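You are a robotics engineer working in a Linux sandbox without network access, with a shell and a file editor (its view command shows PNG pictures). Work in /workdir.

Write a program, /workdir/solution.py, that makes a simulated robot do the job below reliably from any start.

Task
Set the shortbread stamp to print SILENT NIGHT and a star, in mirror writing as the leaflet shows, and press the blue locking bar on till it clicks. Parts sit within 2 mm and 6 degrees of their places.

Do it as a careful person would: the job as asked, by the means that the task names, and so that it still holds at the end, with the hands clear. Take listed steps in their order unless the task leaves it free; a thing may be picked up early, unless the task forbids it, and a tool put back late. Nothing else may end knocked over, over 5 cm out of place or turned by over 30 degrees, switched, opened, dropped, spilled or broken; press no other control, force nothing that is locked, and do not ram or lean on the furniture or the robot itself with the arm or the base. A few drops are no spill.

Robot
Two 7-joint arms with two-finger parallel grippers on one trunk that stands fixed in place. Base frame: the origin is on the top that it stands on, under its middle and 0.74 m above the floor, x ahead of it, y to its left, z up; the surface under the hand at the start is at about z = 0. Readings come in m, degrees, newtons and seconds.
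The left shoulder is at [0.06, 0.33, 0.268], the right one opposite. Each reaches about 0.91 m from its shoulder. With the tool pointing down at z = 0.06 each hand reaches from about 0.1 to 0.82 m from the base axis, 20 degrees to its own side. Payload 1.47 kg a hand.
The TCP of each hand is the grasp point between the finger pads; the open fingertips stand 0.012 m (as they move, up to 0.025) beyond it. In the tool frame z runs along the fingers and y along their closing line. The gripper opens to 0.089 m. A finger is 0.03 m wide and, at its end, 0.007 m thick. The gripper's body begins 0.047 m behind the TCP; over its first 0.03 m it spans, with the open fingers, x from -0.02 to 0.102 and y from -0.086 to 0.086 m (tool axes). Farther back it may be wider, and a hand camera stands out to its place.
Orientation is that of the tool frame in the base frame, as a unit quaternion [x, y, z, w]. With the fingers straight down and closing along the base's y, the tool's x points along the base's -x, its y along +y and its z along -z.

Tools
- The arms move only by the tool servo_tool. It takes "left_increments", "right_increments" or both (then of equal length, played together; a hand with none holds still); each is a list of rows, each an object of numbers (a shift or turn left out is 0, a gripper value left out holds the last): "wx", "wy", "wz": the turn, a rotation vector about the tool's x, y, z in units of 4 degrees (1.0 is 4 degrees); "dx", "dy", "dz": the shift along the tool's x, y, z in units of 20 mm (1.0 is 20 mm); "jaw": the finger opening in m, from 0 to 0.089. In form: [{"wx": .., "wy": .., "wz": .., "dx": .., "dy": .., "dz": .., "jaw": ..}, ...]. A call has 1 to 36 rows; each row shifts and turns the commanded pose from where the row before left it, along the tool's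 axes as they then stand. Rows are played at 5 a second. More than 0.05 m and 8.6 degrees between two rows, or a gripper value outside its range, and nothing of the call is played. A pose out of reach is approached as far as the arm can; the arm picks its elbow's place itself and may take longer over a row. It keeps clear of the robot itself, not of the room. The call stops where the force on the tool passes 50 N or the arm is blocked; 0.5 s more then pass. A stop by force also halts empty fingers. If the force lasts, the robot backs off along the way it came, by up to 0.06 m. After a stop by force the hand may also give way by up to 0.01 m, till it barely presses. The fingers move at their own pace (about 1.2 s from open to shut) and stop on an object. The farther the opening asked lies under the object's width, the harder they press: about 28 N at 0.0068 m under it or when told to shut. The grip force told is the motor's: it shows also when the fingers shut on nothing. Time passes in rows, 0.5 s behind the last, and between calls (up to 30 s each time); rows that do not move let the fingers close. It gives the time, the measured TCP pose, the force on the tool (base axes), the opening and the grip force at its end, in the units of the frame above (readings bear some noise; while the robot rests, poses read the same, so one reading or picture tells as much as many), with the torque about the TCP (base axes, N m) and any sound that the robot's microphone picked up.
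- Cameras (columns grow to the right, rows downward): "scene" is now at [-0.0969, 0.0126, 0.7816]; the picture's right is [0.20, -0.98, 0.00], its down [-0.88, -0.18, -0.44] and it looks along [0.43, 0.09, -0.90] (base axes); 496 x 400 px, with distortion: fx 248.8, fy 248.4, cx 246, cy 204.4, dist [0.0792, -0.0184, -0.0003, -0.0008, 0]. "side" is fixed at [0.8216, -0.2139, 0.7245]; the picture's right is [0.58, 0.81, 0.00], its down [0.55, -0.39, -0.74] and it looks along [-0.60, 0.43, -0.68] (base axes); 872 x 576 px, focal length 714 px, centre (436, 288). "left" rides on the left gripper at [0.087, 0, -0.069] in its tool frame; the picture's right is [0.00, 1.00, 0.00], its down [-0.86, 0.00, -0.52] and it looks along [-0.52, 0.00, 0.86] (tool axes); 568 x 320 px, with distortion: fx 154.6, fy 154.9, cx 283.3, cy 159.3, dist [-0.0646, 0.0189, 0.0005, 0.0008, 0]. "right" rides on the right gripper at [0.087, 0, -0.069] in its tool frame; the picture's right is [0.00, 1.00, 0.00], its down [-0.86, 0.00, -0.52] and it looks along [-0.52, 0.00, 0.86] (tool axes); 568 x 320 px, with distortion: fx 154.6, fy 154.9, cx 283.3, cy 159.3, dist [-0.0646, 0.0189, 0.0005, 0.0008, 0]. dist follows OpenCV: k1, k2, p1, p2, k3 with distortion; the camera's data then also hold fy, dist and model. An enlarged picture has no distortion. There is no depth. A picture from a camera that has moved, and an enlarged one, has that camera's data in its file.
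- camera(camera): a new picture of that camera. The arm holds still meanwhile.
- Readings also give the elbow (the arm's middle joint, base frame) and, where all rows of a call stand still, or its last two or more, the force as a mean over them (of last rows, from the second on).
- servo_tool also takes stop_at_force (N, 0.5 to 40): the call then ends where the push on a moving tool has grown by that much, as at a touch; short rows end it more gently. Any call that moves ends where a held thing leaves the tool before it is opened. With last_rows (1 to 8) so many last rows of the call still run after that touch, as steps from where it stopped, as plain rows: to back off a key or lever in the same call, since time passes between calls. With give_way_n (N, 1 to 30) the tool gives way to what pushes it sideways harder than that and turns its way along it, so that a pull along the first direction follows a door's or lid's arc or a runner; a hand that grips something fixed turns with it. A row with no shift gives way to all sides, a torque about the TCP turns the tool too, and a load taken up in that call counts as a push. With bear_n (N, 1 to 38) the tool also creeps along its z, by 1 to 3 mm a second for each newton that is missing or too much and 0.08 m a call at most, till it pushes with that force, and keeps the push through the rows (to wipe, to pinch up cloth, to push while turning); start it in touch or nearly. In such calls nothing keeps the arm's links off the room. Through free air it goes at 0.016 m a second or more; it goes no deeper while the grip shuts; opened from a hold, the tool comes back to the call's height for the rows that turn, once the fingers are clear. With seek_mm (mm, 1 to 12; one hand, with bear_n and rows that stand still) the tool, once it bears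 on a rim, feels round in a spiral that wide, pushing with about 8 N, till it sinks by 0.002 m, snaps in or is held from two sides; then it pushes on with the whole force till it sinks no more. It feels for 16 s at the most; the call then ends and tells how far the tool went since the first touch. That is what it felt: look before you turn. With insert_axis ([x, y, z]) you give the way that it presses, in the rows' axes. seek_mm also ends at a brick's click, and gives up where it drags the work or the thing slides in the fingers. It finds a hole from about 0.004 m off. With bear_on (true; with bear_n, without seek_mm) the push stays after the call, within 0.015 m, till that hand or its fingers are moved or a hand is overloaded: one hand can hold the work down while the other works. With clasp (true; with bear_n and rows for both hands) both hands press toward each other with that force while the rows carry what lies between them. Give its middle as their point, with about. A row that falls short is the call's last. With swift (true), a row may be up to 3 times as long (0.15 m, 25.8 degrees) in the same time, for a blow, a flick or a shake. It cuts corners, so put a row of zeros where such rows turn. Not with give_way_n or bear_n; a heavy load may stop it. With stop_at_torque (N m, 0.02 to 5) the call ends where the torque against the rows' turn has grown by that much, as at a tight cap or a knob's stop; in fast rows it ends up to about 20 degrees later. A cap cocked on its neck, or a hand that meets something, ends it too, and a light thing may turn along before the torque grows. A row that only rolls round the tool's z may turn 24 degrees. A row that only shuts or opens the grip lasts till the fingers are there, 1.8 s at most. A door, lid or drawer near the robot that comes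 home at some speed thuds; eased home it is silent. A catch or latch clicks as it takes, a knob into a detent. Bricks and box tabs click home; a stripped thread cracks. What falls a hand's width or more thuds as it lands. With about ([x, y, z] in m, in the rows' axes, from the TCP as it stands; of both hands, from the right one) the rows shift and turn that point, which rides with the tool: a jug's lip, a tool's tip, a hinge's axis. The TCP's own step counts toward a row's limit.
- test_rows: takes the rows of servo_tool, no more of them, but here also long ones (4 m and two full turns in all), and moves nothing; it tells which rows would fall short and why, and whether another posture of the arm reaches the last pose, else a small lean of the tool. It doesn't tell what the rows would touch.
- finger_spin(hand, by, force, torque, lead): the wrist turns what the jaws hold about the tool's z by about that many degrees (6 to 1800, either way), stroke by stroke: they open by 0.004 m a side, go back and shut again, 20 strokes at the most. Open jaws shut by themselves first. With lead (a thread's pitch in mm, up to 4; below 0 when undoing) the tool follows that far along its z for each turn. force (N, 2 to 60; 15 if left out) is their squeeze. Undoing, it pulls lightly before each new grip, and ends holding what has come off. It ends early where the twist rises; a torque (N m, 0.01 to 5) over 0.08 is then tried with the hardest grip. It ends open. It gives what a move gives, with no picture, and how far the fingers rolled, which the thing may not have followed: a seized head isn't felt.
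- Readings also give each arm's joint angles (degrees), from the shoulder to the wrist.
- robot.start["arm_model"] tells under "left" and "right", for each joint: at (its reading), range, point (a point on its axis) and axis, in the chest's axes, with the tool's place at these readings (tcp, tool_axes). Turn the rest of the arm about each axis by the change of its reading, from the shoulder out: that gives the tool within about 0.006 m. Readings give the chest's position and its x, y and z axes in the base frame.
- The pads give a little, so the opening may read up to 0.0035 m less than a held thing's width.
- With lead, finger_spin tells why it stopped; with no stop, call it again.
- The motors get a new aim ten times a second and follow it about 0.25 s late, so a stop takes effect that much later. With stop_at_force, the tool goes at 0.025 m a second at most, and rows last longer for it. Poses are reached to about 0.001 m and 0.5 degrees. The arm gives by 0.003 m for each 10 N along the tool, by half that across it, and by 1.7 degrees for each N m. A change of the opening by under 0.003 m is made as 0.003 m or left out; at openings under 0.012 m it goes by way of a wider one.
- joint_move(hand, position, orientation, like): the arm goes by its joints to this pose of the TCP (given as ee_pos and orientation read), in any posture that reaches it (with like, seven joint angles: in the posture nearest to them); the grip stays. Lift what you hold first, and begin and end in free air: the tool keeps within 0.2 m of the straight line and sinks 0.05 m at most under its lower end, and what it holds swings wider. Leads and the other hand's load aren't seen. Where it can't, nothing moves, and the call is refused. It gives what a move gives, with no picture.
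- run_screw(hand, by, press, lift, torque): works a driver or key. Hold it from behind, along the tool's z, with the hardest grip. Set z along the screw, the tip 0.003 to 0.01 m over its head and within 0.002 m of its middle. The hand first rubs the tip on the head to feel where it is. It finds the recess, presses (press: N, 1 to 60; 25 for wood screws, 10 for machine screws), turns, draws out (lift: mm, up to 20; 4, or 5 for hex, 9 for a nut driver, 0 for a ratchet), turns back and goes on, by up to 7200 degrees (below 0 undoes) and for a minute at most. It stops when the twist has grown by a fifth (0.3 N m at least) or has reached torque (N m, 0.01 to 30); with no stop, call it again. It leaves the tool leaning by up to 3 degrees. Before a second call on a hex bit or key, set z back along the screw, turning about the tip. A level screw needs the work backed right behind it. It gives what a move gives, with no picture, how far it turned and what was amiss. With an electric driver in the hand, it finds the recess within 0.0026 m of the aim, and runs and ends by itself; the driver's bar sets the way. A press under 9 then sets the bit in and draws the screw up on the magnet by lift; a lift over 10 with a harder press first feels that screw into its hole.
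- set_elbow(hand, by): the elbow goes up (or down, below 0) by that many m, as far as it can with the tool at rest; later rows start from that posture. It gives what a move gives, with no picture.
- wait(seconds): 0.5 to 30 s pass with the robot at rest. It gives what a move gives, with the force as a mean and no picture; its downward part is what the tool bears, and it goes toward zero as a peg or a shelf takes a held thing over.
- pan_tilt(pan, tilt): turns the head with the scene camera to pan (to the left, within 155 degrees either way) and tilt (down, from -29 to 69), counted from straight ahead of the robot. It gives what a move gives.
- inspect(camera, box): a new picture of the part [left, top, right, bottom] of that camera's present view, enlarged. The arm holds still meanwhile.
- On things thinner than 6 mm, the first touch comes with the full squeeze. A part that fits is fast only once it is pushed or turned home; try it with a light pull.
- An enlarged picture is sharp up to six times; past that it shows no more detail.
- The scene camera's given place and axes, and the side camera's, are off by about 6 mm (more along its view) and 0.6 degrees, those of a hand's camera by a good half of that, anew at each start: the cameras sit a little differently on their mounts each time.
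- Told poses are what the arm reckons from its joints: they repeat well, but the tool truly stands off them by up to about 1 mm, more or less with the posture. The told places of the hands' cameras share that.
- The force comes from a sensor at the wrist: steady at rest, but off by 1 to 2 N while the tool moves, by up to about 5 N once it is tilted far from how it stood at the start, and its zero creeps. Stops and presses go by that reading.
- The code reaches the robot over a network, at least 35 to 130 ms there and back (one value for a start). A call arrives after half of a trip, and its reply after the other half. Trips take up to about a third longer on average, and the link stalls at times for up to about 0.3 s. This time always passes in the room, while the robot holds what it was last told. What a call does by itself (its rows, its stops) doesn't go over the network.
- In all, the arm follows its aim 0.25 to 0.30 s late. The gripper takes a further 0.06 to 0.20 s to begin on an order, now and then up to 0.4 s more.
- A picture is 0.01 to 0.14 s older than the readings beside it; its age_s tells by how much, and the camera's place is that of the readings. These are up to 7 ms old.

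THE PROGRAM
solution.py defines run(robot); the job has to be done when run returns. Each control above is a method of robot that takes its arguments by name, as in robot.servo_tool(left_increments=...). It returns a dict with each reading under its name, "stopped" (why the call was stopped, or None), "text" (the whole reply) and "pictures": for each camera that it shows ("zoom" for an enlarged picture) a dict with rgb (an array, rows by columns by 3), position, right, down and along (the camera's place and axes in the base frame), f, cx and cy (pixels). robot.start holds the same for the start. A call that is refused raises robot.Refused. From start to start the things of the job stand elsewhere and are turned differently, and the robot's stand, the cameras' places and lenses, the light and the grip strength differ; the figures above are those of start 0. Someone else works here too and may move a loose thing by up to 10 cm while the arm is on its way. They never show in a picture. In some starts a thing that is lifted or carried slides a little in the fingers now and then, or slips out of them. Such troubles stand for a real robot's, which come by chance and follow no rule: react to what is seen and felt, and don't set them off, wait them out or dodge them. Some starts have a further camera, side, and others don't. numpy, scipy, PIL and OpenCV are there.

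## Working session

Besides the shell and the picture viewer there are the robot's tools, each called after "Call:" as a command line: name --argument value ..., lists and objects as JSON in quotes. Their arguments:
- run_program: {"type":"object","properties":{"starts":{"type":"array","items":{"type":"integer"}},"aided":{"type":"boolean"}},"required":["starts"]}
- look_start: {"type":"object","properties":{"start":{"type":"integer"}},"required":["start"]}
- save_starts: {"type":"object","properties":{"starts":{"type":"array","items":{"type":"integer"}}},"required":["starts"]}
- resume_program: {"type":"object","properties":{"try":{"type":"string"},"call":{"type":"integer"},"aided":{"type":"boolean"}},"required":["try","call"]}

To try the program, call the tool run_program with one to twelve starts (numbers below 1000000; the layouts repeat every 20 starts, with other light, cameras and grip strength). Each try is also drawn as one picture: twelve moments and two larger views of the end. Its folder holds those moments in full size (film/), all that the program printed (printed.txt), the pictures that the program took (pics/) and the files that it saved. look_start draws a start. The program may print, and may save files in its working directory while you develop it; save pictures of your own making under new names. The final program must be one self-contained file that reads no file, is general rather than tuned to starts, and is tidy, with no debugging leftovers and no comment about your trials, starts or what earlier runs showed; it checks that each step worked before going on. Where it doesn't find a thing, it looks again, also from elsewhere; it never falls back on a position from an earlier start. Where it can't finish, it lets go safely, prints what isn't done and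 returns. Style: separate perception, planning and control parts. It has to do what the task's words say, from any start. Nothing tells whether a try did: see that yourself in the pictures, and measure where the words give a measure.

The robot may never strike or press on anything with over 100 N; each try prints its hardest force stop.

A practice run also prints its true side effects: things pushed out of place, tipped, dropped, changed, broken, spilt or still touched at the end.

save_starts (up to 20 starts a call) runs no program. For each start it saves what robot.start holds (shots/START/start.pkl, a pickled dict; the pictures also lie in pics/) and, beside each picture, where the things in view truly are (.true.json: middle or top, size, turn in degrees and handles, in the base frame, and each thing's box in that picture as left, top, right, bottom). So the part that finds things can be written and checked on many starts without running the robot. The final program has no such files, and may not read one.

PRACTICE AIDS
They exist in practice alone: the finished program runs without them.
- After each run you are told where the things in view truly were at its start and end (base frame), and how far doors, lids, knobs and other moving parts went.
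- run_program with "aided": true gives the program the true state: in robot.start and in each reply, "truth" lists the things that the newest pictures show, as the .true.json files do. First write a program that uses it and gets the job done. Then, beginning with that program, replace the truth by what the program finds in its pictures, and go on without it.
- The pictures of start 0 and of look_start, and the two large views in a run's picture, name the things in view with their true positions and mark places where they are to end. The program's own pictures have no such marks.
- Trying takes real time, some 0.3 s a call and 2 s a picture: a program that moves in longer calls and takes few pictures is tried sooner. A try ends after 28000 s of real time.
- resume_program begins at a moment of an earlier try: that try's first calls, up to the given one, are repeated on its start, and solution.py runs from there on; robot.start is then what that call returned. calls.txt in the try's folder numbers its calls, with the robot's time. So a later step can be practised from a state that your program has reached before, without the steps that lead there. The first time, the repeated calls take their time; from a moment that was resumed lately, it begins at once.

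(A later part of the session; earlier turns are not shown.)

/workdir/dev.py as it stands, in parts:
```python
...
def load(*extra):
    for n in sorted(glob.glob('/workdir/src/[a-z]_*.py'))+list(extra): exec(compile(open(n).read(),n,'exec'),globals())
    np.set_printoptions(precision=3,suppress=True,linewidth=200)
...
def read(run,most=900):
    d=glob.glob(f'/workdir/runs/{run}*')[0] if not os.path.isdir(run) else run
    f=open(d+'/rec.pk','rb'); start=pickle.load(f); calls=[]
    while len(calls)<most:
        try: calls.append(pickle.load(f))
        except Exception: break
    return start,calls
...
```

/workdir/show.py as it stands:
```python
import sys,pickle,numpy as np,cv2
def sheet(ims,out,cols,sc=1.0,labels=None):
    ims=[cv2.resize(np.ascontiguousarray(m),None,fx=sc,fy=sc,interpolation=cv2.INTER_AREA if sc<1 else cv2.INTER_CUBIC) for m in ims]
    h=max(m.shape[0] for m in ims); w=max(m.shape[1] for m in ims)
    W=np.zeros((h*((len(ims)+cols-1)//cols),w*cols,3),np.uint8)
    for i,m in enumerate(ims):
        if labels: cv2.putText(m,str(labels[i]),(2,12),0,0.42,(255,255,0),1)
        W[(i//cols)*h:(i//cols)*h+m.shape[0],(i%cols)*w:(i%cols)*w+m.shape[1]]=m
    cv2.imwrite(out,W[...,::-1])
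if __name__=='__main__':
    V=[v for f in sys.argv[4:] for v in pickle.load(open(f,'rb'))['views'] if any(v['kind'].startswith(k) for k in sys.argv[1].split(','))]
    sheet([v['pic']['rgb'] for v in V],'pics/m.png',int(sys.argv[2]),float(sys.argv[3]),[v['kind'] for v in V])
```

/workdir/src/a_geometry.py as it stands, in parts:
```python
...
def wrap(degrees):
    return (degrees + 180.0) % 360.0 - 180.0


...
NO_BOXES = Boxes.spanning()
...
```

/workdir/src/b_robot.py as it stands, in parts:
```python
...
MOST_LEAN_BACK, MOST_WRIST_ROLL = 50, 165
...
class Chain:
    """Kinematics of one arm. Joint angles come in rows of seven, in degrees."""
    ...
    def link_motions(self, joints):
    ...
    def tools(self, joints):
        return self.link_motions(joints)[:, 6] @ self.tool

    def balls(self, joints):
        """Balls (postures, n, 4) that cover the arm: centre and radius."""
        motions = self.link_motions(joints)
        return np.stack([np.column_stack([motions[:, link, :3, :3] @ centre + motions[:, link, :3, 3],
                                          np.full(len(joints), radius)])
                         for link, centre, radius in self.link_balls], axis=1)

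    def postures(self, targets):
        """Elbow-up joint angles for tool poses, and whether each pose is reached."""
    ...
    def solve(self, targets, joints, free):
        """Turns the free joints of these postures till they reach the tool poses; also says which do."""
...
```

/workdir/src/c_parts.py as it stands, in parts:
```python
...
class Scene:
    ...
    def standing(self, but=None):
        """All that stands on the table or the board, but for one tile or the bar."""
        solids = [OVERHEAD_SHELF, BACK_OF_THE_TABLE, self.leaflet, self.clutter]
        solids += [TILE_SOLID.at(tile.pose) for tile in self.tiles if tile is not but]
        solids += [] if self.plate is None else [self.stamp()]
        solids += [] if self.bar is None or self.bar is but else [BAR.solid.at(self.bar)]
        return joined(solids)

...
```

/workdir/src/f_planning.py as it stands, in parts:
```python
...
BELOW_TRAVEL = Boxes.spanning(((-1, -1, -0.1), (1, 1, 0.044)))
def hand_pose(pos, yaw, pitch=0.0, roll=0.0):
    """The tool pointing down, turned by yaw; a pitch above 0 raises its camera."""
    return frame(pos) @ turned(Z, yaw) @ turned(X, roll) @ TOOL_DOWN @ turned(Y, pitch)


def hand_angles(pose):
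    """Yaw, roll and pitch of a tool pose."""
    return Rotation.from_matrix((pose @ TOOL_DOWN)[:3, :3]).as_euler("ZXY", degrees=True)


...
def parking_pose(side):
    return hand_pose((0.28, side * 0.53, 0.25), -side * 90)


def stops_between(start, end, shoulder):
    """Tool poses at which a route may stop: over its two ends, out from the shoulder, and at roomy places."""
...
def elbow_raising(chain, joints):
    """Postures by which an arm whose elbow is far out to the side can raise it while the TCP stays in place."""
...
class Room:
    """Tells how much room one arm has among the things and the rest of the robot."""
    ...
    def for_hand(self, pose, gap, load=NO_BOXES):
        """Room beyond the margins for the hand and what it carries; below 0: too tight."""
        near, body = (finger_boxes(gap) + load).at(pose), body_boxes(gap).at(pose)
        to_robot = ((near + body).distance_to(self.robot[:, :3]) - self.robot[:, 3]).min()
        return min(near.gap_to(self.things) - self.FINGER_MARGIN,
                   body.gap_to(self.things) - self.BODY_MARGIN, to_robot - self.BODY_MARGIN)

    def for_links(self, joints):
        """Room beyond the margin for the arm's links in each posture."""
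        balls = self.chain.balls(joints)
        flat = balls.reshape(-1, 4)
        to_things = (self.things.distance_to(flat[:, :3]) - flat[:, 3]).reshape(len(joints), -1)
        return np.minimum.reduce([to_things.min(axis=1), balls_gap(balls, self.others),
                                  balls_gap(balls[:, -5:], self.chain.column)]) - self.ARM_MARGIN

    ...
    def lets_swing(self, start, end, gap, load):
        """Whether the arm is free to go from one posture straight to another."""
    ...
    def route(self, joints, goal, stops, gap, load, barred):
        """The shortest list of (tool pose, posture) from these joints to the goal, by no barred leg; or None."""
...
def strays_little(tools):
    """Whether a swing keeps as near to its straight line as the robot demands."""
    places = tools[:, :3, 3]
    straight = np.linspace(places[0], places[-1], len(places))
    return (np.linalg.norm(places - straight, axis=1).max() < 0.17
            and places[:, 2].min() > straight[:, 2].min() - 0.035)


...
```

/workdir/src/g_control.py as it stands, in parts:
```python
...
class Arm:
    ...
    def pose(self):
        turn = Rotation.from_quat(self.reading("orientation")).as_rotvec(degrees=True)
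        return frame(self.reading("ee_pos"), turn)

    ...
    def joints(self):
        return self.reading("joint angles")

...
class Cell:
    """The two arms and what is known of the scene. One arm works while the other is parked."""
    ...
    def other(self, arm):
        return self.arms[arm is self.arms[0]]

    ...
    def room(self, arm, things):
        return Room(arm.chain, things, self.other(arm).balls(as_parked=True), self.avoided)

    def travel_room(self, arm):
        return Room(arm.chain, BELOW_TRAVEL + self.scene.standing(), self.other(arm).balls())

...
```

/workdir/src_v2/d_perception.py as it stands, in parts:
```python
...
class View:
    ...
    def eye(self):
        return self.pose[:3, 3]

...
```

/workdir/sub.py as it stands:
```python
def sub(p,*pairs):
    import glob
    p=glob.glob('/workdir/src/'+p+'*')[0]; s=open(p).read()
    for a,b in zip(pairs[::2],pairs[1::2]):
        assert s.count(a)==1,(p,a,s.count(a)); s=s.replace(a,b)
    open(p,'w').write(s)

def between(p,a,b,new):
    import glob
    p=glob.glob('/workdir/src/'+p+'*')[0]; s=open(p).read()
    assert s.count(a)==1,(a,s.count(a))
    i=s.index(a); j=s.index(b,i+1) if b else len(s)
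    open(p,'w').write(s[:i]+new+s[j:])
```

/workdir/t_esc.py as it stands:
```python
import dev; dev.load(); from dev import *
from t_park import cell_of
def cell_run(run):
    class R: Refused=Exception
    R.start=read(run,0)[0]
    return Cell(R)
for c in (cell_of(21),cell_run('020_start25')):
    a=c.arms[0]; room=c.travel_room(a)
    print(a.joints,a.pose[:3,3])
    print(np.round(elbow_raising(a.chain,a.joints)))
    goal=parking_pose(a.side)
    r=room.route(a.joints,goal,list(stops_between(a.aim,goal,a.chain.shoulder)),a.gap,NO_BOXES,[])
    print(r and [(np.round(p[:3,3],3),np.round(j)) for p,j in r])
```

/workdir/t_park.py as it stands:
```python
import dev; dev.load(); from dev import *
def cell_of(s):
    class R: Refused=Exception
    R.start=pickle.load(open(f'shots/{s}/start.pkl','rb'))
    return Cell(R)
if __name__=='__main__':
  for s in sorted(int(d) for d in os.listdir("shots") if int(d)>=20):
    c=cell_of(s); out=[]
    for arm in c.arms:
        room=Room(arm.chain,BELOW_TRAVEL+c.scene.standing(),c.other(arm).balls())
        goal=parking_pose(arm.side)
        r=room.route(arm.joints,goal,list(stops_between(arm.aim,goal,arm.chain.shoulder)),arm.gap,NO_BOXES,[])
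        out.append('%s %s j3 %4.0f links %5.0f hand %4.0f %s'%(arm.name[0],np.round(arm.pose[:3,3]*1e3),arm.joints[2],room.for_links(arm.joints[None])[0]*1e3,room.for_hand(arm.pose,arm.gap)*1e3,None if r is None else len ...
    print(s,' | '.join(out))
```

```bash
cd /workdir && cat src/e_finding.py
```

```text
# =============================================================================
# Perception: finding the board, the leaflet, the plate and the bar
# =============================================================================

LEAFLET_LEAN, LEAFLET_LENGTH = 24.0, 0.30


def work_area(y, side):
    """The corners of the part of the table that one arm looks over from a place at this y."""
    return np.array([(x, y + side * aside, 0) for x in (0.08, 0.52) for aside in (-0.19, 0.34)])


def table_map(views, level):
    return Patch(views, frame((0.32, 0, level)), (0.27, 0.66), MM)


def opened(mask, size):
    """The mask without its parts that are thinner than size."""
    disc = cv2.getStructuringElement(cv2.MORPH_ELLIPSE, (size, size))
    return cv2.morphologyEx(mask.astype(np.uint8), cv2.MORPH_OPEN, disc) > 0


def closed(mask, size):
    return ~opened(~mask, size)


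def blobs(mask, least_area):
    """The connected parts of a mask, the largest first."""
    _, labels, stats, _ = cv2.connectedComponentsWithStats(mask.astype(np.uint8))
    areas = stats[:, cv2.CC_STAT_AREA]
    return [labels == k for k in np.argsort(-areas) if k and areas[k] >= least_area]


def rectangle_around(points):
    """The level pose (x along its length), the length and the width of the least rectangle."""
    middle, sizes, angle = cv2.minAreaRect((points[:, :2] / MM).astype(np.float32))
    pose = frame([*np.array(middle) * MM, points[0, 2]]) @ turned(Z, angle + 90 * (sizes[1] > sizes[0]))
    return pose, max(sizes) * MM, min(sizes) * MM


def is_green(green, blue):
    return (green > 0.14) & (green > blue)


def is_blue(green, blue):
    return blue - green > 0.22


def table_tint(patch, board):
    """The tints of the table top beside the board."""
    around = patch.seen & patch.covered_by(board.grown(np.array([0.05, 0.05, 0])))
    around &= ~patch.covered_by(board.grown(4 * MM))
    return [np.median(tint[around]) for tint in patch.tints()] if around.any() else [-0.2, -0.55]


def find_board(stations):
    """The green board's box, from the pictures of one or more places."""
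    patches = [table_map(views, BOARD_TOP) for views in stations]
    parts = [patch.points[blob] for patch in patches
             for blob in blobs(opened(patch.seen & is_green(*patch.tints()), 9), 4000)]
    if not parts:
        return None
    pose, length, width = rectangle_around(np.concatenate(parts))
    return Boxes.spanning(block(length / MM - 1, width / MM - 1, -BOARD_TOP / MM, 0)).at(pose)


def find_leaflet(stations, board):
    """The leaflet that leans behind the board; if it isn't made out, a wall along the board."""
    far_edge, foot = board.corners()[:, 0].max(), []
    for views in stations:
        patch = table_map(views, 0)
        wood = table_tint(patch, board)[1]
        paper = patch.seen & (patch.tints()[1] > 0.55 * wood) & ~patch.covered_by(board.grown(3 * MM))
        paper &= patch.points[..., 0] > far_edge - 0.03
        paper &= np.abs(patch.points[..., 1] - board.poses[0, 1, 3]) < 0.38
        for blob in blobs(opened(closed(paper, 21), 35), 2500)[:1]:
            rows = np.flatnonzero(blob.any(axis=1))
            foot.append(patch.points[rows, blob[rows].argmax(axis=1), :2])
    foot = np.concatenate(foot) if foot else np.zeros((0, 2))
    slope, offset, low, high = 0.0, far_edge, -0.7, 0.7
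    if len(foot) > 100:
        straight = np.abs(foot[:, 0] - np.percentile(foot[:, 0], 30)) < 0.015
        for tolerance in (8 * MM, 3 * MM, 2 * MM):
            line = np.polyfit(foot[straight, 1], foot[straight, 0], 1)
            straight = np.abs(np.polyval(line, foot[:, 1]) - foot[:, 0]) < tolerance
            if straight.sum() < 100:
                break
        else:
            (slope, offset), low, high = line, foot[straight, 1].min() - 0.02, foot[straight, 1].max() + 0.02
    pose = frame((offset, 0, 0)) @ turned(Z, -np.degrees(np.arctan(slope))) @ turned(Y, LEAFLET_LEAN)
    return Boxes.spanning(((0, low, 0), (0.1, high, LEAFLET_LENGTH))).at(pose)


def track_plate(views, pose, filled, give=AS_SEEN):
    """The plate near a known pose, or None. Seated letters guide the fit where no pocket shows."""
    shape = plate_shape(filled)
    letters = [LETTER_OUTLINES[slot.letter][::4].moved(slot.seat[:3, 3]) for slot in filled]
    fit = fit_outline(views, Shape(joined([shape.outline, *letters]), shape.solid), pose, 3 * MM, give)
    fit = fit_outline(views, shape, fit.pose, 1.5 * MM, np.minimum(give, NEARLY_KNOWN))
    return fit if fit.support > 0.7 and fit.samples > 60 else None


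def find_plate(views, filled, give=AS_SEEN):
    """The plate, found by its red stripe, of which a part may be hidden or in glare; or None."""
    patch, shape, fits = table_map(views, PLATE_TOP), plate_shape(filled), []
    green = patch.tints()[0]
    redder = cv2.morphologyEx(green, cv2.MORPH_BLACKHAT, np.ones((15, 15)))
    for blob in blobs(closed(patch.seen & (redder > 0.22) & (green < -0.25), 5), 150):
        stripe, length, width = rectangle_around(patch.points[blob])
        if 0.05 < length < 0.19 and width < 0.016:
            steps = int(np.ceil(max(STRIPE[1, 0] - length / 2, MM) / (7 * MM)))
            for turn, step in itertools.product((0, 180), range(-steps, steps + 1)):
                pose = stripe @ turned(Z, turn) @ frame(7 * MM * step * X - STRIPE_MIDDLE)
                fits.append(fit_outline(views, shape, pose, 4 * MM, give))
    return track_plate(views, max(fits, key=lambda fit: fit.support).pose, filled, give) if fits else None


def white_of(view, plate):
    """The colour that a camera gives to the plate's white."""
    colour = np.median(Patch([view], plate, (0.05, 0.015), MM).rgb, axis=(0, 1))
    return colour / colour.mean()


def find_bar(stations, scene):
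    """The bar's rough pose, from its blue, or None."""
    patches, fits = [table_map(views, BOARD_TOP + 0.012) for views in stations], []
    masks = [patch.seen & is_blue(*patch.tints()) & ~patch.covered_by(scene.leaflet) for patch in patches]
    eye = np.mean([patch.eye for patch in patches], axis=0)
    for blob in blobs(opened(closed(np.any(masks, axis=0), 9), 15), 3000)[:3]:
        pose, length, width = rectangle_around(patches[0].points[blob])
        if 0.13 < length < 0.2 and width < 0.075:
            on_plate = BAR.solid.at(pose).gap_to(scene.stamp()) < 0
            levels = (0.004, 0.011, 0.017) + (0.026, 0.034, 0.042) * on_plate
            for z, along in itertools.product(levels, (0, -5 * MM, 5 * MM)):
                top = slide_to_level(eye, apply(pose, along * X), z + BLADE[1, 2])
                guess = levelled(shifted(pose, top - pose[:3, 3]), z)
                fits.append(fit_outline(sum(stations, []), BAR, guess, 4 * MM, (1, 1, 4 * MM, 4, 4, 90)))
    return best_fit(fits).pose if fits else None


def track_bar(view, pose):
    """The bar near a known pose, of which the height is least sure; or None."""
    give = (1, 1, 3 * MM, 2, 2, 90)
    starts = [shifted(pose, rise * MM * Z) for rise in (0, -7, 7, -14, 14)]
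    fits = [fit_outline([view], BAR, start, reach * MM, give) for start in starts for reach in (2, 5)]
    fit = max((fit_outline([view], BAR, fit.pose, 1.5 * MM, give) for fit in fits), key=lambda fit: fit.support)
    return fit if fit.support > 0.5 else None


# =============================================================================
# Perception: finding and reading tiles
# =============================================================================

TILE_TINT = (-0.04, -0.2)
READING_STEP, READING_RADIUS = 0.75 * MM, 12


def tile_coloured(patch, scene):
    """The mask of what has a tile's colour on the board, on the plate or on the table nearby."""
    green, blue = patch.tints()
    wood = table_tint(patch, scene.board)
    toward_tile = np.subtract(TILE_TINT, wood)
    likeness = ((green - wood[0]) * toward_tile[0] + (blue - wood[1]) * toward_tile[1]) / (toward_tile @ toward_tile)
    on_board = patch.covered_by(scene.board.grown(np.array([-3 * MM, -3 * MM, 0])))
    mask = (on_board | (likeness > 0.45)) & ~is_green(green, blue) & ~is_blue(green, blue)
    on_plate = patch.covered_by(Boxes.spanning(PLATE_BODY).at(scene.plate).grown(1.5 * MM))
    mask[on_plate] = ((blue < 0.5 * TILE_TINT[1]) & (green > -0.3))[on_plate]
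    return mask & patch.seen & patch.covered_by(scene.board.grown(np.array([0.13, 0.13, 0]))), on_board & ~on_plate


def tile_spots(views, scene):
    """Places in this half of the table where a tile may lie, and boxes round lesser things on the board."""
    def in_this_half(blob):
        inward = np.sign(views[0].pose[1, 1])
        return inward * (patch.points[blob][:, 1].mean() - scene.board.poses[0, 1, 3]) < 0.015

    patch = table_map(views, BOARD_TOP + 0.012)
    mask, on_board = tile_coloured(patch, scene)
    seated = [TILE_SOLID.at(scene.plate @ slot.seat) for slot in scene.filled]
    mask &= ~patch.covered_by(scene.leaflet + joined([views[0].blockers, *seated]).grown(2 * MM))
    spots, boxes = [], [NO_BOXES]
    for blob in filter(in_this_half, blobs(opened(closed(mask, 5), 11), 130)):
        points = patch.points[blob]
        pose, length, width = rectangle_around(points)
        if length < 0.09 and (width > 0.016 or length < 0.035):
            order = np.argsort(apply(inverse(pose), points)[:, 0])
            spots += [points[part].mean(axis=0) for part in np.array_split(order, 1 + len(points) // 950)]
            mask &= cv2.dilate(blob.astype(np.uint8), np.ones((9, 9))) == 0
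    for blob in filter(in_this_half, blobs(opened(mask & on_board, 5), 40)):
        pose, length, width = rectangle_around(slide_to_level(patch.eye, patch.points[blob], BOARD_TOP + 0.006))
        boxes.append(Boxes.spanning(block(length / MM, width / MM, -6, 2)).at(pose))
    return spots, joined(boxes)


def normalised(rows):
    return unit(rows - rows.mean(axis=-1, keepdims=True))


@functools.cache
def letter_patterns():
    """The disc that is read, and for every letter and turn how bright it looks there."""
    x, y = np.meshgrid(*[np.arange(-READING_RADIUS, READING_RADIUS + 1)] * 2)
    disc = np.hypot(x, y) <= READING_RADIUS + 0.3
    points = np.column_stack([x[disc], y[disc], 0 * x[disc]]) * READING_STEP
    names, patterns = [], []
    for letter in LETTERS:
        blurred = cv2.GaussianBlur(255 - letter_mask(letter), (0, 0), 14)
        for turn in np.arange(0, 360, 7.5):
            columns, rows, _ = np.round(apply(turned(Z, -turn), points) / MM * 20 + 200).astype(int).T
            names.append((letter, turn))
            patterns.append(blurred[rows, columns])
    return disc, names, normalised(np.array(patterns, np.float32))


@dataclass
class Reading:
    """A letter, the tile pose that it stands for and how well it matches, up to 1."""
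    letter: str
    pose: np.ndarray
    match: float


def read_letters(views, pose, slack, count):
    """The letters that best match the face of a tile at about this pose, each at another place."""
    disc, names, patterns = letter_patterns()
    patch = Patch(views, pose @ frame(LETTER_LEVEL * Z), [slack + READING_RADIUS * READING_STEP] * 2, READING_STEP)
    windows = np.lib.stride_tricks.sliding_window_view(np.log(patch.rgb.mean(axis=2) + 10), disc.shape)
    matches, readings = normalised(windows[:, :, disc]) @ patterns.T, []
    for _ in range(count):
        row, column, best = np.unravel_index(matches.argmax(), matches.shape)
        letter, turn = names[best]
        foot = patch.point_at((column + READING_RADIUS, row + READING_RADIUS)) - LETTER_LEVEL * pose[:3, 2]
        readings.append(Reading(letter, shifted(pose, foot - pose[:3, 3]) @ turned(Z, turn), float(matches.max())))
        matches[max(row - 3, 0):row + 4, max(column - 3, 0):column + 4] = -1
    return readings


def fit_firmly(views, shape, starts, reach, give):
    """The best fit from these starts; a poor one is tried again from a little beside."""
    def settled(start):
        return fit_outline(views, shape, fit_outline(views, shape, start, reach, give).pose, MM, give)

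    fit = best_fit(map(settled, starts))
    if 0.25 < fit.support < 0.72:
        fit = best_fit([fit] + [settled(shifted(fit.pose, 1.4 * MM * way)) for way in (X, -X, Y, -Y)])
    return fit


def turns_open(letter, pose):
    """The poses that a tile may have, for all that its letter tells."""
    return [pose @ turned(Z, turn) for turn in {None: (0, 90), "*": (0, 45, 90, 135)}.get(letter, (0,))]


def upright_tile(views, foot, least_support):
    """The tile that stands upright with its foot near this point, or None."""
    readings = [reading for reading in read_letters(views, frame(foot), 8 * MM, 3) if reading.match > 0.62]
    for reading in readings:
        fit = fit_firmly(views, TILE_SHAPES[reading.letter], turns_open(reading.letter, reading.pose), 2 * MM, RESTING)
        if fit.support > least_support:
            return Tile(fit.pose, reading.letter)
    return None


def foot_under(spot, view, level):
    """Where a tile that was seen at a spot would stand on this level."""
    return np.append(slide_to_level(view.eye, spot, level + 0.011)[:2], level)


def find_tiles(stations, scene):
    """The tiles that plainly stand on the board, the spots that need a closer look, and clutter."""
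    spots, clutter = zip(*(tile_spots(views, scene) for views in stations))
    inner = scene.board.grown(np.array([-0.012, -0.012, 0.05]))
    others = joined([scene.stamp()] + ([] if scene.bar is None else [BAR.solid.at(scene.bar)]))
    tiles, doubtful = [], []
    for views, found in zip(stations, spots):
        for spot in found:
            if inner.distance_to(spot[None])[0] < 0 and others.distance_to(spot[None])[0] > 0.014:
                tile = upright_tile(views, foot_under(spot, views[0], BOARD_TOP), 0.6)
                if tile and not is_near(tile.middle, [other.middle for other in tiles], 0.015):
                    tiles.append(tile)
    for spot in sum(spots, []):
        if not is_near(spot, [tile.middle for tile in tiles], 0.018) and not is_near(spot, doubtful, 0.015):
            doubtful.append(spot)
    return tiles, doubtful, joined(clutter)


def clutter_at(spots, scene):
    """Boxes for the spots on the board that neither a known tile nor the stamp accounts for."""
    inner = scene.board.grown(np.array([-5 * MM, -5 * MM, 0.05]))
    known = joined([scene.stamp()] + [TILE_SOLID.at(tile.pose) for tile in scene.tiles])
    return Boxes.spanning(*(block(24, 24, -12, 12) + spot for spot in spots
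                            if inner.distance_to(spot[None])[0] < 0 and known.distance_to(spot[None])[0] > 0.018))


EDGE_DIRECTIONS, SKETCH_RADIUS, SKETCH_SLACK = 8, 20, 11


@functools.cache
def tile_sketches():
    """Turns of a tile that is seen along z, and the edge pixels that it shows in each."""
    shape, side = stepped(FLANGE, BODY, 2.2 * MM, 0), 2 * SKETCH_RADIUS + 1
    outline, turns, cells = shape.outline, [], []
    for tilt in range(0, 181, 9):
        for spin in np.linspace(0, 90, max(1, round(10 * np.sin(np.radians(tilt)))), endpoint=False):
            tipped = turned(X, tilt) @ turned(Z, spin)
            sight = tipped[2, :3]
            shown = np.maximum(outline.top @ sight, outline.side @ sight) > 0.02
            shown &= np.abs(np.cross(outline.top, outline.side) @ sight) < 0.95
            seen = outline[shown & ~shape.solid.grown(-0.15 * MM).hide(sight, outline.points)]
            for roll in range(0, 360, 9):
                turn = turned(Z, roll) @ tipped
                x, y, _ = np.round(apply(turn, seen.points - TILE_MIDDLE) / MM).astype(int).T + SKETCH_RADIUS
                along = apply(turn, np.cross(seen.top, seen.side))
                direction = np.round(np.arctan2(-along[:, 0], along[:, 1]) / np.pi * EDGE_DIRECTIONS)
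                turns.append(turn)
                cells.append(np.unique((direction.astype(int) % EDGE_DIRECTIONS * side + y) * side + x))
    starts = np.cumsum([0] + [len(c) for c in cells])
    return turns, sparse.csr_matrix((np.ones(starts[-1], np.float32), np.concatenate(cells), starts),
                                    shape=(len(turns), EDGE_DIRECTIONS * side ** 2))


def edge_maps(patch):
    """For each direction, how clearly an edge runs near each second pixel of a patch."""
    down, right = np.gradient(np.log(cv2.GaussianBlur(patch.rgb, (0, 0), 0.7) + 25), axis=(0, 1))
    xx, yy, xy = (right ** 2).mean(axis=2), (down ** 2).mean(axis=2), (right * down).mean(axis=2)
    strength, angle = np.hypot(xx - yy, 2 * xy), np.arctan2(2 * xy, xx - yy) / 2
    clear, (rows, columns) = strength / (strength + 0.02 ** 2), np.indices(angle.shape, np.float32)
    for way in (-1, 1):
        clear *= strength >= cv2.remap(strength, columns + way * np.cos(angle), rows + way * np.sin(angle), cv2.INTER_LINEAR)
    maps = [clear * np.cos(angle - np.pi * k / EDGE_DIRECTIONS) ** 12 for k in range(EDGE_DIRECTIONS)]
    return np.array([3.2 * cv2.GaussianBlur(m, (0, 0), 1.5)[::2, ::2] for m in maps], np.float32)


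def likely_poses(view, spot, scene, count):
    """The poses, unlike one another, in which a tile near the spot best fits a close view."""
    turns, sketches = tile_sketches()
    facing = frame(spot) @ swing(Z, unit(view.eye - spot))
    patch = Patch([view], facing, [(SKETCH_RADIUS + SKETCH_SLACK) * MM] * 2, 0.5 * MM)
    windows = np.lib.stride_tricks.sliding_window_view(edge_maps(patch) - 0.33, [2 * SKETCH_SLACK + 1] * 2, (1, 2))
    scores = sketches @ windows.reshape(sketches.shape[1], -1)
    poses = []
    for best in np.argsort(-scores.max(axis=1))[:40 * count]:
        row, column = np.array(divmod(scores[best].argmax(), 2 * SKETCH_SLACK + 1)) - SKETCH_SLACK
        pose = facing @ frame((column * MM, row * MM, 0)) @ turns[best] @ frame(-TILE_MIDDLE)
        if not any(looks_alike(pose, other) for other in poses):
            poses.append(pose)
        if len(poses) == count:
            break
    return [rested(pose, scene, view.eye) for pose in poses]


def looks_alike(a, b):
    """Whether two poses of a blank tile are about the same, but for quarter turns."""
    turn = inverse(a) @ b
    return distance(a, b) < 6 * MM and tilt_of(turn) < 15 and abs(wrap(4 * heading_of(turn))) < 4 * 15


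def rested(pose, scene, eye):
    """A tile's pose, slid along the line of sight till it rests on the table, the board or the plate."""
    middle, lowest = apply(pose, TILE_MIDDLE), TILE_SOLID.at(pose).lowest()
    bearers = (scene.board + Boxes.spanning(PLATE_BODY).at(scene.plate)).grown(np.array([-2.5, -2.5, -1.5]) * MM)
    for level in (0, BOARD_TOP, np.clip(lowest, PLATE_TOP - POCKET_DEPTH, PLATE_TOP)):
        resting = shifted(pose, slide_to_level(eye, middle, level + middle[2] - lowest) - middle)
        if TILE_SOLID.at(resting).gap_to(bearers) > 0:
            break
    return resting


def laid_flat(pose):
    """The pose of a tile that lies on the side which is lowest in this pose, if it is near one."""
    down = -pose[2, :3]
    side = np.sign(down) * (X if abs(down[0]) > abs(down[1]) else Y)
    down_when_flat = pose[:3, :3] @ unit(side + np.tan(np.radians(LYING_TILT - 90)) * Z)
    middle = frame(apply(pose, TILE_MIDDLE))
    return [middle @ swing(down_when_flat, -Z) @ inverse(middle) @ pose] * bool(down_when_flat[2] < -0.85)


def study_tile(views, spot, scene):
    """The tile, in whatever pose, that close views from several sides show at a spot; or None."""
    loose, eye = (1, 1, 0.2 * MM, 90, 90, 90), np.mean([view.eye for view in views], axis=0)

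    def refined(letter, pose):
        """The fit with every view shifted by the little that its arm may have stood off."""
        pose, shape = rested(pose, scene, eye), TILE_SHAPES[letter]
        places = [fit_firmly([view], shape, [pose], 2 * MM, SLIPPED).pose[:3, 3] for view in views]
        place = np.mean(places, axis=0)
        agreed = [view.shifted(place - own) for view, own in zip(views, places)]
        return fit_firmly(agreed, shape, turns_open(letter, shifted(pose, place - pose[:3, 3])), 2 * MM, loose)

    guesses = [pose for view in views for pose in likely_poses(view, spot, scene, 6)]
    rough = sorted((fit_outline(views, BLANK_TILE, pose, 3 * MM, loose) for pose in guesses), key=lambda f: -f.merit)
    fit, letter = best_fit(refined(None, f.pose) for f in rough[:3]), None
    fit = max((refined(None, pose) for pose in (fit.pose, *laid_flat(fit.pose))), key=lambda fit: fit.support)
    facing = max(views, key=lambda view: unit(view.eye - fit.pose[:3, 3]) @ fit.pose[:3, 2])
    if unit(facing.eye - fit.pose[:3, 3]) @ fit.pose[:3, 2] > 0.6:
        reading, = read_letters([facing], fit.pose, 2.5 * MM, 1)
        if reading.match > 0.65:
            fit, letter = refined(reading.letter, shifted(reading.pose, (fit.pose - reading.pose)[:3, 3])), reading.letter
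    if fit.support < 0.58:
        return None
    pose = levelled(fit.pose, fit.pose[2, 3]) if tilt_of(fit.pose) < 6 else fit.pose
    return Tile(rested(pose, scene, eye), letter)


def track_tile(view, tile):
    """The pose in a close view of a tile that is about where it was, or None."""
    fit = fit_firmly([view], TILE_SHAPES[tile.letter], [tile.pose], 2 * MM, RESTING)
    if not (tile.upright and tile.letter):
        return fit.pose if fit.support > 0.5 else None
    better = upright_tile([view], tile.pose[:3, 3], max(0.65, fit.support + 0.02))
    if better is None:
        return fit.pose if fit.support > 0.68 else None
    turned_round = tile.letter in HALF_TURN_ALIKE and angle_between(better.pose, tile.pose) > 90
    return better.pose @ turned(Z, 180 * turned_round) if better.letter == tile.letter else None


def track_held(view, shape, tool, held):
    """The pose in the tool's axes of a part between the fingers, where it may have slid; or None."""
    def fitted(look, aside, down):
        give = (0.7 if aside or down else 0.45) * MM
        start = tool @ shifted(held, np.array([aside, 0, down]) * MM)
        fit = fit_outline([view], look, start, 1.5 * MM, (give, 0.6 * MM, give, 0.2, 1, 0.3), tool[:3, :3])
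        return replace(fit, support=fit.support - 0.05 * bool(aside or down) - 0.015 * abs(aside))

    fits = [fitted(shape, 0, 0)]
    if fits[0].support < 0.72:
        slides = itertools.product((shape, in_glare(shape)), np.arange(-3, 4, 1.5), np.arange(0, 11, 1.5))
        fits = itertools.starmap(fitted, slides)
    fit = max(fits, key=lambda fit: fit.support)
    return inverse(tool) @ fit.pose if fit.support > 0.4 else None


def is_seated(views, plate, slot):
    """Whether slanting views show a tile down in this pocket."""
    seat, shape = plate @ slot.seat, TILE_SHAPES[slot.letter]
    above_plate = Shape(shape.outline[shape.outline.points[:, 2] > BODY[0, 2] + MM], shape.solid)
    fit = fit_firmly(views, above_plate, [seat], 1.5 * MM, RESTING)
    return fit.support > 0.62 and distance(fit.pose, seat) < 1.8 * MM and angle_between(fit.pose, seat) < 5


def reads_right(views, plate, slot):
    """Whether the tile in this pocket shows the right letter, the right way up."""
    seat = plate @ slot.seat
    reading, = read_letters(views, seat, 3 * MM, 1)
    period = 45 if slot.letter == "*" else 180 if slot.letter in HALF_TURN_ALIKE else 360
    turn = wrap((heading_of(reading.pose) - heading_of(seat)) * 360 / period) * period / 360
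    return reading.letter == slot.letter and reading.match > 0.55 and abs(turn) <= 10
```

```bash
cd /workdir && cat >> t_esc.py <<'E'
    here=a.joints
    for p in elbow_raising(a.chain,a.joints):
        js=np.linspace(here,p,12); T=a.chain.tools(js)
        print(room.lets_swing(here,p,a.gap,NO_BOXES),'links',np.round(room.for_links(js).min()*1e3),'hand',np.round([room.for_hand(t,a.gap)*1e3 for t in T]),strays_little(T),np.round(hand_angles(T[-1])))
        here=p
    g=a.chain.postures([goal])[0][0]
    js=np.linspace(here,g,12); T=a.chain.tools(js)
    print(room.lets_swing(here,g,a.gap,NO_BOXES),'links',np.round(room.for_links(js).min()*1e3),'hand',np.round([room.for_hand(t,a.gap)*1e3 for t in T]),strays_little(T))
E
python3 t_esc.py
```

```text
[ -86.    45.2  107.8  109.9  -42.7   88.  -149.5] [ 0.513 -0.356  0.283]
[[ -65.   30.   82.   94.  -29.   99. -121.]
 [ -44.   20.   55.   90.  -21.  101.  -83.]
 [ -24.    8.   27.   98.  -10.   90.  -43.]
 [  -3.   -5.    0.  113.   -0.   72.   -3.]]
None
True links 10.0 hand [21. 17. 13.  8.  5.  2. -0. -2. -5. -7. -9. -9.] True [-38. -14.   9.]
False links 3.0 hand [ -9. -12. -14. -17. -19. -20. -21. -21. -21. -20. -19. -17.] True [-86. -21.  -7.]
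False links 3.0 hand [-17. -17. -19. -20. -20. -20. -20. -19. -18. -16. -14. -12.] True [-134.   -5.  -15.]
True links 5.0 hand [-12. -10.  -8.  -6.  -3.  -1.   3.   6.   7.   9.  11.  14.] True [-180.    0.    0.]
True links 26.0 hand [14. 27. 35. 43. 44. 44. 44. 44. 44. 44. 44. 44.] True
[ -84.5   32.2  101.3  112.4  -32.4   77.  -153.1] [ 0.522 -0.317  0.261]
[[ -64.   22.   78.  101.  -21.   86. -119.]
 [ -42.   14.   52.   98.  -15.   88.  -79.]
 [ -20.    6.   25.  104.   -8.   81.  -38.]
 [   2.   -3.    0.  114.    0.   68.    2.]]
None
True links 27.0 hand [ 10.   5.   0.  -5. -10. -14. -16. -16. -16. -19. -23. -25.] True [-42. -10.   6.]
False links 20.0 hand [-25. -28. -31. -33. -34. -35. -35. -35. -35. -33. -32. -31.] True [-88. -14.  -6.]
True links 20.0 hand [-31. -30. -31. -31. -32. -32. -31. -31. -30. -28. -26. -24.] True [-134.   -2.  -11.]
True links 27.0 hand [-24. -22. -20. -17. -14. -11.  -8.  -4.  -1.   1.   2.   4.] True [-180.   -0.    0.]
True links 47.0 hand [ 4. 16. 23. 31. 42. 44. 44. 44. 44. 44. 44. 44.] True
```

```bash
cd /workdir && python3 - <<'E'
from sub import sub,between
between('f_','def elbow_raising','def balls_gap','''def elbow_raising(chain, start, end):
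    """Postures between two others that keep the TCP on its line while an elbow that is out to the side comes up."""
    steps = np.linspace(start, end, 3 + int(abs(start[2]) / 30))
    tools = chain.tools(steps)
    tools[:, :3, 3] = np.linspace(tools[0, :3, 3], tools[-1, :3, 3], len(steps))
    return chain.solve(tools, steps, list(range(7)))[0][1:-1]


''')
sub('f_','raising = elbow_raising(self.chain, joints)','raising = elbow_raising(self.chain, joints, postures[0])')
E
cat > t_esc.py <<'E'
import dev; dev.load(); from dev import *
from t_park import cell_of
def cell_run(run):
    class R: Refused=Exception
    R.start=read(run,0)[0]
    return Cell(R)
if __name__=='__main__':
  for c in (cell_of(21),cell_run('020_start25')):
    a=c.arms[0]; room=c.travel_room(a)
    print(a.joints,a.pose[:3,3])
    goal=parking_pose(a.side); g=a.chain.postures([goal])[0][0]
    r=room.route(a.joints,goal,list(stops_between(a.aim,goal,a.chain.shoulder)),a.gap,NO_BOXES,[])
    print(r and [(np.round(p[:3,3],3),np.round(j)) for p,j in r])
    here=a.joints
    for p in [*elbow_raising(a.chain,a.joints,g),g]:
        js=np.linspace(here,p,12); T=a.chain.tools(js)
        print(np.round(p),room.lets_swing(here,p,a.gap,NO_BOXES),'links',np.round(room.for_links(js).min()*1e3),'hand',np.round([room.for_hand(t,a.gap)*1e3 for t in T]),strays_little(T),np.round(hand_angles(T[-1])))
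        here=p
E
python3 t_esc.py
```

```text
[ -86.    45.2  107.8  109.9  -42.7   88.  -149.5] [ 0.513 -0.356  0.283]
None
[ -83.   24.   94.  105.  -28.   97. -118.] True links 18.0 hand [21. 19. 18. 17. 15. 12. 10.  8.  7.  5.  5.  4.] True [-45. -19.   5.]
[-76.   5.  73. 108. -18.  99. -79.] False links 18.0 hand [ 4.  2.  0. -1. -1. -0.  1.  3.  6. 10. 13. 18.] True [-104.  -25.  -19.]
[-59.  -7.  46. 117. -13.  94. -34.] True links 30.0 hand [18. 21. 25. 30. 36. 35. 32. 30. 29. 28. 28. 29.] True [-159.   -0.  -31.]
[-49. -21.  24. 130.  -6.  83.  10.] True links 43.0 hand [29. 31. 34. 38. 43. 44. 44. 44. 44. 44. 44. 44.] True [145.  16. -12.]
[-42. -35.   0. 145.   0.  71.  48.] True links 91.0 hand [44. 44. 44. 44. 44. 44. 44. 44. 44. 44. 44. 44.] True [90. -0.  0.]
[ -84.5   32.2  101.3  112.4  -32.4   77.  -153.1] [ 0.522 -0.317  0.261]
None
[ -87.   11.   93.  110.  -18.   86. -119.] True links 36.0 hand [10.  9.  8.  5.  3.  0. -2. -4. -6. -8. -9. -9.] True [-49. -16.   3.]
[-71.  -6.  66. 114.  -9.  89. -80.] False links 36.0 hand [ -9. -11. -12. -12. -12. -10.  -8.  -4.  -0.   4.   9.  15.] True [-107.  -18.  -18.]
[-57. -14.  43. 123.  -7.  87. -33.] True links 40.0 hand [15. 20. 26. 33. 31. 28. 26. 24. 24. 24. 25. 27.] True [-161.    3.  -25.]
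[-48. -25.  23. 134.  -4.  79.  10.] True links 58.0 hand [27. 30. 33. 39. 44. 44. 44. 44. 44. 44. 44. 44.] True [144.  14.  -8.]
[-42. -36.   0. 145.   0.  71.  48.] True links 99.0 hand [44. 44. 44. 44. 44. 44. 44. 44. 44. 44. 44. 44.] True [90. -0.  0.]
```

```bash
cd /workdir && python3 - <<'E'
from sub import sub,between
between('f_','def elbow_raising','def balls_gap','''def elbow_raising(chain, start, end):
    """Postures between two others that bring up an elbow which is out to the side, with no dip of the hand."""
    steps = np.linspace(start, end, 3 + int(abs(start[2]) / 30))
    tools = chain.tools(steps)
    first, last = tools[[0, -1], :3, 3]
    tools[:, :3, 3] = first + np.outer(np.linspace(0, 1, len(steps)) ** 0.6, last - first)
    return chain.solve(tools, steps, list(range(7)))[0][1:-1]


''')
E
python3 t_esc.py
cat > t_syn.py <<'E'
import dev; dev.load(); from dev import *
from t_park import cell_of
c=cell_of(21); rng=np.random.default_rng(1); n=bad=0
for it in range(400):
    a=c.arms[it%2]; s=a.side
    pos=np.array([rng.uniform(0.3,0.53),s*rng.uniform(0.05,0.65),rng.uniform(0.25,0.36)])
    T=hand_pose(pos,0)
    j,_=a.chain.postures([T]); j3=rng.uniform(-150,150)
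    sense=np.sign(a.chain.axes[0,2]*a.chain.axes[2,2])
    seed=j.copy(); seed[0,2]=j3; seed[0,0]-=sense*j3*0.8; seed[0,1]=rng.uniform(-20,40); seed[0,6]=rng.choice([-150,150])
    q,ok=a.chain.solve(T[None],seed,[0,1,3,4,5,6]); q=q[0]; q[6]=wrap(q[6])
    if not ok[0] or abs(q[6])>172 or abs(q[1])>60: continue
    room=Room(a.chain,BELOW_TRAVEL+c.scene.standing(),c.other(a).balls(as_parked=True))
    if room.for_links(q[None])[0]<0 or room.for_hand(T,0.089)<0: continue
    goal=parking_pose(s); t=time.time()
    r=room.route(q,goal,list(stops_between(T,goal,a.chain.shoulder)),0.089,NO_BOXES,[])
    n+=1
    if r is None: bad+=1; print(a.name,np.round(pos,3),np.round(q),'%.1fs'%(time.time()-t))
print(n,bad)
E
time python3 t_syn.py
```

```text
[ -86.    45.2  107.8  109.9  -42.7   88.  -149.5] [ 0.513 -0.356  0.283]
[(array([ 0.424, -0.422,  0.271]), array([-105.,   25.,  110.,  114.,  -29.,   95., -121.])), (array([ 0.378, -0.456,  0.265]), array([-82., -16.,  66., 118.,  -7.,  91., -99.])), (array([ 0.28, -0.53,  0.25]), array([-42., -35.,   0., 145.,   0.,  71.,  48.]))]
[-105.   25.  110.  114.  -29.   95. -121.] True links 18.0 hand [21. 23. 26. 28. 30. 32. 34. 35. 37. 39. 41. 42.] True [-45. -19.   5.]
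[-82. -16.  66. 118.  -7.  91. -99.] True links 26.0 hand [42. 36. 33. 33. 26. 23. 24. 28. 32. 34. 44. 44.] True [-104.  -25.  -19.]
[-61. -14.  42. 123. -11.  91. -41.] True links 44.0 hand [44. 44. 44. 44. 44. 44. 44. 44. 44. 44. 44. 44.] True [-159.   -0.  -31.]
[-50. -23.  22. 133.  -7.  82.   7.] True links 62.0 hand [44. 44. 44. 44. 44. 44. 44. 44. 44. 44. 44. 44.] True [145.  16. -12.]
[-42. -35.   0. 145.   0.  71.  48.] True links 103.0 hand [44. 44. 44. 44. 44. 44. 44. 44. 44. 44. 44. 44.] True [90. -0.  0.]
[ -84.5   32.2  101.3  112.4  -32.4   77.  -153.1] [ 0.522 -0.317  0.261]
None
[-107.   26.  114.  118.  -29.   90. -114.] True links 39.0 hand [10. 12. 14. 16. 16. 18. 20. 22. 24. 27. 30. 33.] True [-49. -16.   3.]
[-75. -22.  59. 123.  -0.  85. -96.] False links 41.0 hand [33. 28. 20.  7. -0. -1.  4. 10. 16. 21. 33. 44.] False [-107.  -18.  -18.]
[-58. -20.  39. 129.  -6.  84. -40.] True links 59.0 hand [44. 44. 44. 44. 44. 44. 44. 44. 44. 44. 44. 44.] True [-161.    3.  -25.]
[-49. -27.  21. 136.  -4.  78.   7.] True links 81.0 hand [44. 44. 44. 44. 44. 44. 44. 44. 44. 44. 44. 44.] True [144.  14.  -8.]
[-42. -36.   0. 145.   0.  71.  48.] True links 104.0 hand [44. 44. 44. 44. 44. 44. 44. 44. 44. 44. 44. 44.] True [90. -0.  0.]
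left [0.47  0.44  0.317] [ 120.   14. -140.  114.   10.   78.  157.] 0.2s
right [ 0.458 -0.144  0.292] [ 166.   10. -144.  115.    6.   73. -160.] 0.3s
left [0.415 0.305 0.313] [-123.   34.  140.  125.  -21.   82. -155.] 0.2s
right [ 0.312 -0.177  0.265] [-102.   46.  145.  142.  -25.   80. -123.] 0.2s
right [ 0.425 -0.307  0.263] [-128.   29.  140.  132.  -19.   72. -159.] 0.2s
right [ 0.425 -0.291  0.289] [-128.   29.  142.  128.  -18.   76. -158.] 0.2s
left [0.309 0.105 0.273] [ -97.   34.  148.  135.  -18.   75. -121.] 0.2s
left [0.429 0.572 0.272] [  79.   15. -119.  117.   14.   71.  135.] 0.1s
right [ 0.385 -0.128  0.3  ] [-108.   23.  146.  124.  -13.   76. -136.] 0.2s
left [0.439 0.201 0.274] [-102.   25.  130.  124.  -20.   73. -144.] 0.2s
right [ 0.334 -0.09   0.325] [-54.  55. 127. 119. -41.  99. -98.] 0.2s
left [0.435 0.493 0.287] [ 123.   16. -150.  121.    8.   73.  149.] 0.2s
right [ 0.38  -0.121  0.276] [ 156.   29. -133.  127.   22.   75. -166.] 0.2s
right [ 0.382 -0.266  0.303] [-110.   44.  138.  130.  -28.   86. -141.] 0.2s
right [ 0.307 -0.114  0.278] [ 161.   46. -135.  134.   30.   83. -169.] 0.2s
right [ 0.393 -0.562  0.267] [  95.   20. -136.  124.   14.   71.  133.] 0.2s
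left [0.405 0.614 0.267] [-150.   14.  116.  116.  -13.   70.  151.] 0.2s
right [ 0.464 -0.244  0.274] [-119.   18.  136.  122.  -13.   71. -157.] 0.2s
left [0.369 0.211 0.276] [-111.   38.  143.  135.  -22.   78. -137.] 0.2s
left [0.489 0.281 0.286] [-120.   14.  132.  117.  -11.   73. -164.] 0.2s
right [ 0.456 -0.127  0.273] [ -84.   15.  117.  116.  -14.   71. -142.] 0.1s
right [ 0.424 -0.621  0.27 ] [  96.    3. -135.  112.    2.   70.  140.] 0.1s
left [0.39  0.093 0.334] [ -92.   21.  137.  114.  -14.   82. -131.] 0.2s
right [ 0.458 -0.344  0.285] [ 117.   27. -129.  123.   21.   76.  159.] 0.2s
left [0.459 0.262 0.309] [-104.   28.  126.  118.  -23.   81. -150.] 0.2s
left [0.485 0.359 0.314] [-115.   22.  122.  113.  -19.   80. -167.] 0.2s
168 26
real	0m15.081s
user	0m14.632s
sys	0m0.656s
```

```bash
cd /workdir && python3 - <<'E'
from sub import sub,between
between('f_','def elbow_raising','def balls_gap','''def unwinding_postures(chain, start, end):
    """Postures with the upper arm upright, between which its twist can be undone while the hand stays put."""
    coupling = np.sign(chain.axes[0] @ chain.axes[2])
    azimuths = np.linspace(start[0] + coupling * start[2], end[0], 3) if abs(start[2]) > 30 else []
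    postures = [[azimuth - coupling * twist, 0, twist, 108, 0, 72, roll]
                for azimuth in azimuths for twist, roll in ((start[2], start[6]), (0, end[6]))]
    return np.clip(np.reshape(postures, (-1, 7)), chain.limits[:, 0] + 4, chain.limits[:, 1] - 4)


''')
sub('f_','''        raising = elbow_raising(self.chain, joints, postures[0])
        poses, postures = [goal, *stops, *self.chain.tools(raising)], np.vstack([postures, raising])
        usable = np.append(reached, [abs(joints[2]) > 30] * len(raising)) & (self.for_links(postures) >= 0)
''','''        postures = np.vstack([postures, unwinding_postures(self.chain, joints, postures[0])])
        poses = [goal, *stops, *self.chain.tools(postures)[len(reached):]]
        usable = self.for_links(postures) >= 0
        usable[:len(reached)] &= reached
''')
between('b_','        joints, reached = self.solve(targets',None,'''        free = [0, 1, 3, 4, 5, 6]
        for _ in range(25):
            motions = self.link_motions(joints)
            tools = motions[:, 6] @ self.tool
            turn = Rotation.from_matrix(targets[:, :3, :3] @ tools[:, :3, :3].transpose(0, 2, 1))
            error = np.hstack([targets[:, :3, 3] - tools[:, :3, 3], 0.3 * turn.as_rotvec()])
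            if np.abs(error).max() < 0.0005:
                break
            axes = (motions[:, :, :3, :3] @ self.axes[:, :, None])[..., 0]
            points = (motions[:, :, :3, :3] @ self.points[:, :, None])[..., 0] + motions[:, :, :3, 3]
            jac = np.concatenate([np.cross(axes, tools[:, None, :3, 3] - points), 0.3 * axes], 2)[:, free]
            step = np.linalg.solve(jac @ jac.transpose(0, 2, 1) + 2e-4 * np.eye(6), jac @ error[:, :, None])
            step = np.degrees(step[..., 0])
            joints[:, free] += step / np.maximum(1, np.abs(step).max(axis=1, keepdims=True) / 25)
            joints[:, :6] = np.clip(joints[:, :6], self.limits[:6, 0] + 4, self.limits[:6, 1] - 4)
        joints[:, 6] = wrap(joints[:, 6])
        natural = (joints[:, 1] > -MOST_LEAN_BACK) & (np.abs(joints[:, 6]) < MOST_WRIST_ROLL)
        return joints, natural & (np.abs(error).max(axis=1) < 0.002)
''')
E
cat > solve7.py <<'E'
def solve(self, targets, joints, free):
        for _ in range(25):
            motions = self.link_motions(joints)
            tools = motions[:, 6] @ self.tool
            turn = Rotation.from_matrix(targets[:, :3, :3] @ tools[:, :3, :3].transpose(0, 2, 1))
            error = np.hstack([targets[:, :3, 3] - tools[:, :3, 3], 0.3 * turn.as_rotvec()])
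            if np.abs(error).max() < 0.0005:
                break
            axes = (motions[:, :, :3, :3] @ self.axes[:, :, None])[..., 0]
            points = (motions[:, :, :3, :3] @ self.points[:, :, None])[..., 0] + motions[:, :, :3, 3]
            jac = np.concatenate([np.cross(axes, tools[:, None, :3, 3] - points), 0.3 * axes], 2)[:, free]
            step = np.linalg.solve(jac @ jac.transpose(0, 2, 1) + 2e-4 * np.eye(len(free)), jac @ error[:, :, None])
            step = np.degrees(step[..., 0])
            joints[:, free] += step / np.maximum(1, np.abs(step).max(axis=1, keepdims=True) / 25)
            joints[:, :6] = np.clip(joints[:, :6], self.limits[:6, 0] + 4, self.limits[:6, 1] - 4)
        return joints, np.abs(error).max(axis=1) < 0.002
Chain.solve=solve
E
sed -i "1s/.*/import dev; dev.load('solve7.py'); from dev import */; s/^from t_park import cell_of/def cell_of(s):\n    class R: Refused=Exception\n    R.start=pickle.load(open(f'shots\/{s}\/start.pkl','rb'))\n    return Cell(R)/" t_syn.py
python3 - <<'E'
s=open('/workdir/t_esc.py').read()
s=s[:s.index('    here=a.joints')]
open('/workdir/t_esc.py','w').write(s)
E
python3 t_esc.py; time python3 t_syn.py
```

```text
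[ -86.    45.2  107.8  109.9  -42.7   88.  -149.5] [ 0.513 -0.356  0.283]
[(array([ 0.414, -0.652,  0.282]), array([-150.,    0.,  108.,  108.,    0.,   72., -150.])), (array([ 0.28, -0.53,  0.25]), array([-42., -35.,   0., 145.,   0.,  71.,  48.]))]
[ -84.5   32.2  101.3  112.4  -32.4   77.  -153.1] [ 0.522 -0.317  0.261]
None
left [0.379 0.376 0.272] [-149.   37.  149.  137.  -19.   76. -170.] 0.3s
right [ 0.323 -0.358  0.337] [-134.   53.  150.  133.  -24.   96. -156.] 0.1s
168 2
real	0m18.854s
user	0m18.646s
sys	0m0.387s
```

```bash
cd /workdir && cat >> t_esc.py <<'E'
    for p in unwinding_postures(a.chain,a.joints,g)[::2]:
        js=np.linspace(a.joints,p,12); T=a.chain.tools(js)
        print(np.round(p),np.round(T[-1][:3,3],3),room.lets_swing(a.joints,p,a.gap,NO_BOXES),'links',np.round(room.for_links(js).min()*1e3),'hand',np.round([room.for_hand(t,a.gap)*1e3 for t in T]),strays_little(T),np.round(T[:,2,3]*1e3))
E
python3 t_esc.py
```

```text
[ -86.    45.2  107.8  109.9  -42.7   88.  -149.5] [ 0.513 -0.356  0.283]
[(array([ 0.414, -0.652,  0.282]), array([-150.,    0.,  108.,  108.,    0.,   72., -150.])), (array([ 0.28, -0.53,  0.25]), array([-42., -35.,   0., 145.,   0.,  71.,  48.]))]
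[ -86.    0.  108.  108.    0.   72. -150.] [ 0.504 -0.152  0.282] True links 5.0 hand [21. 23. 24. 26. 27. 28. 28. 28. 27. 26. 24. 20.] True [284. 290. 295. 299. 302. 303. 303. 301. 298. 294. 289. 282.]
[-118.    0.  108.  108.    0.   72. -150.] [ 0.53  -0.415  0.282] True links 5.0 hand [ 21.  21.  20.  19.  16.  13.   9.   7.   4.   0.  -5. -12.] True [284. 290. 295. 299. 302. 303. 303. 301. 298. 294. 289. 282.]
[-150.    0.  108.  108.    0.   72. -150.] [ 0.414 -0.652  0.282] True links 13.0 hand [21. 21. 21. 23. 25. 28. 31. 35. 38. 39. 38. 44.] True [284. 290. 295. 299. 302. 303. 303. 301. 298. 294. 289. 282.]
[ -84.5   32.2  101.3  112.4  -32.4   77.  -153.1] [ 0.522 -0.317  0.261]
None
[ -84.    0.  101.  108.    0.   72. -153.] [ 0.518 -0.192  0.282] True links 24.0 hand [10. 10. 10. 12. 12. 12. 11. 11. 10.  9.  8.  7.] True [261. 265. 269. 273. 276. 279. 281. 282. 283. 283. 283. 282.]
[-114.    0.  101.  108.    0.   72. -153.] [ 0.526 -0.435  0.282] True links 24.0 hand [ 10.   7.   6.   3.   1.  -2.  -5.  -9. -11. -11. -11. -12.] True [261. 265. 269. 273. 276. 279. 281. 282. 283. 283. 283. 282.]
[-144.    0.  101.  108.    0.   72. -153.] [ 0.414 -0.652  0.282] False links 32.0 hand [10.  5.  4.  4.  6. 10. 15. 22. 23. 32. 32. 44.] True [261. 265. 269. 273. 276. 279. 281. 282. 283. 283. 283. 282.]
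```

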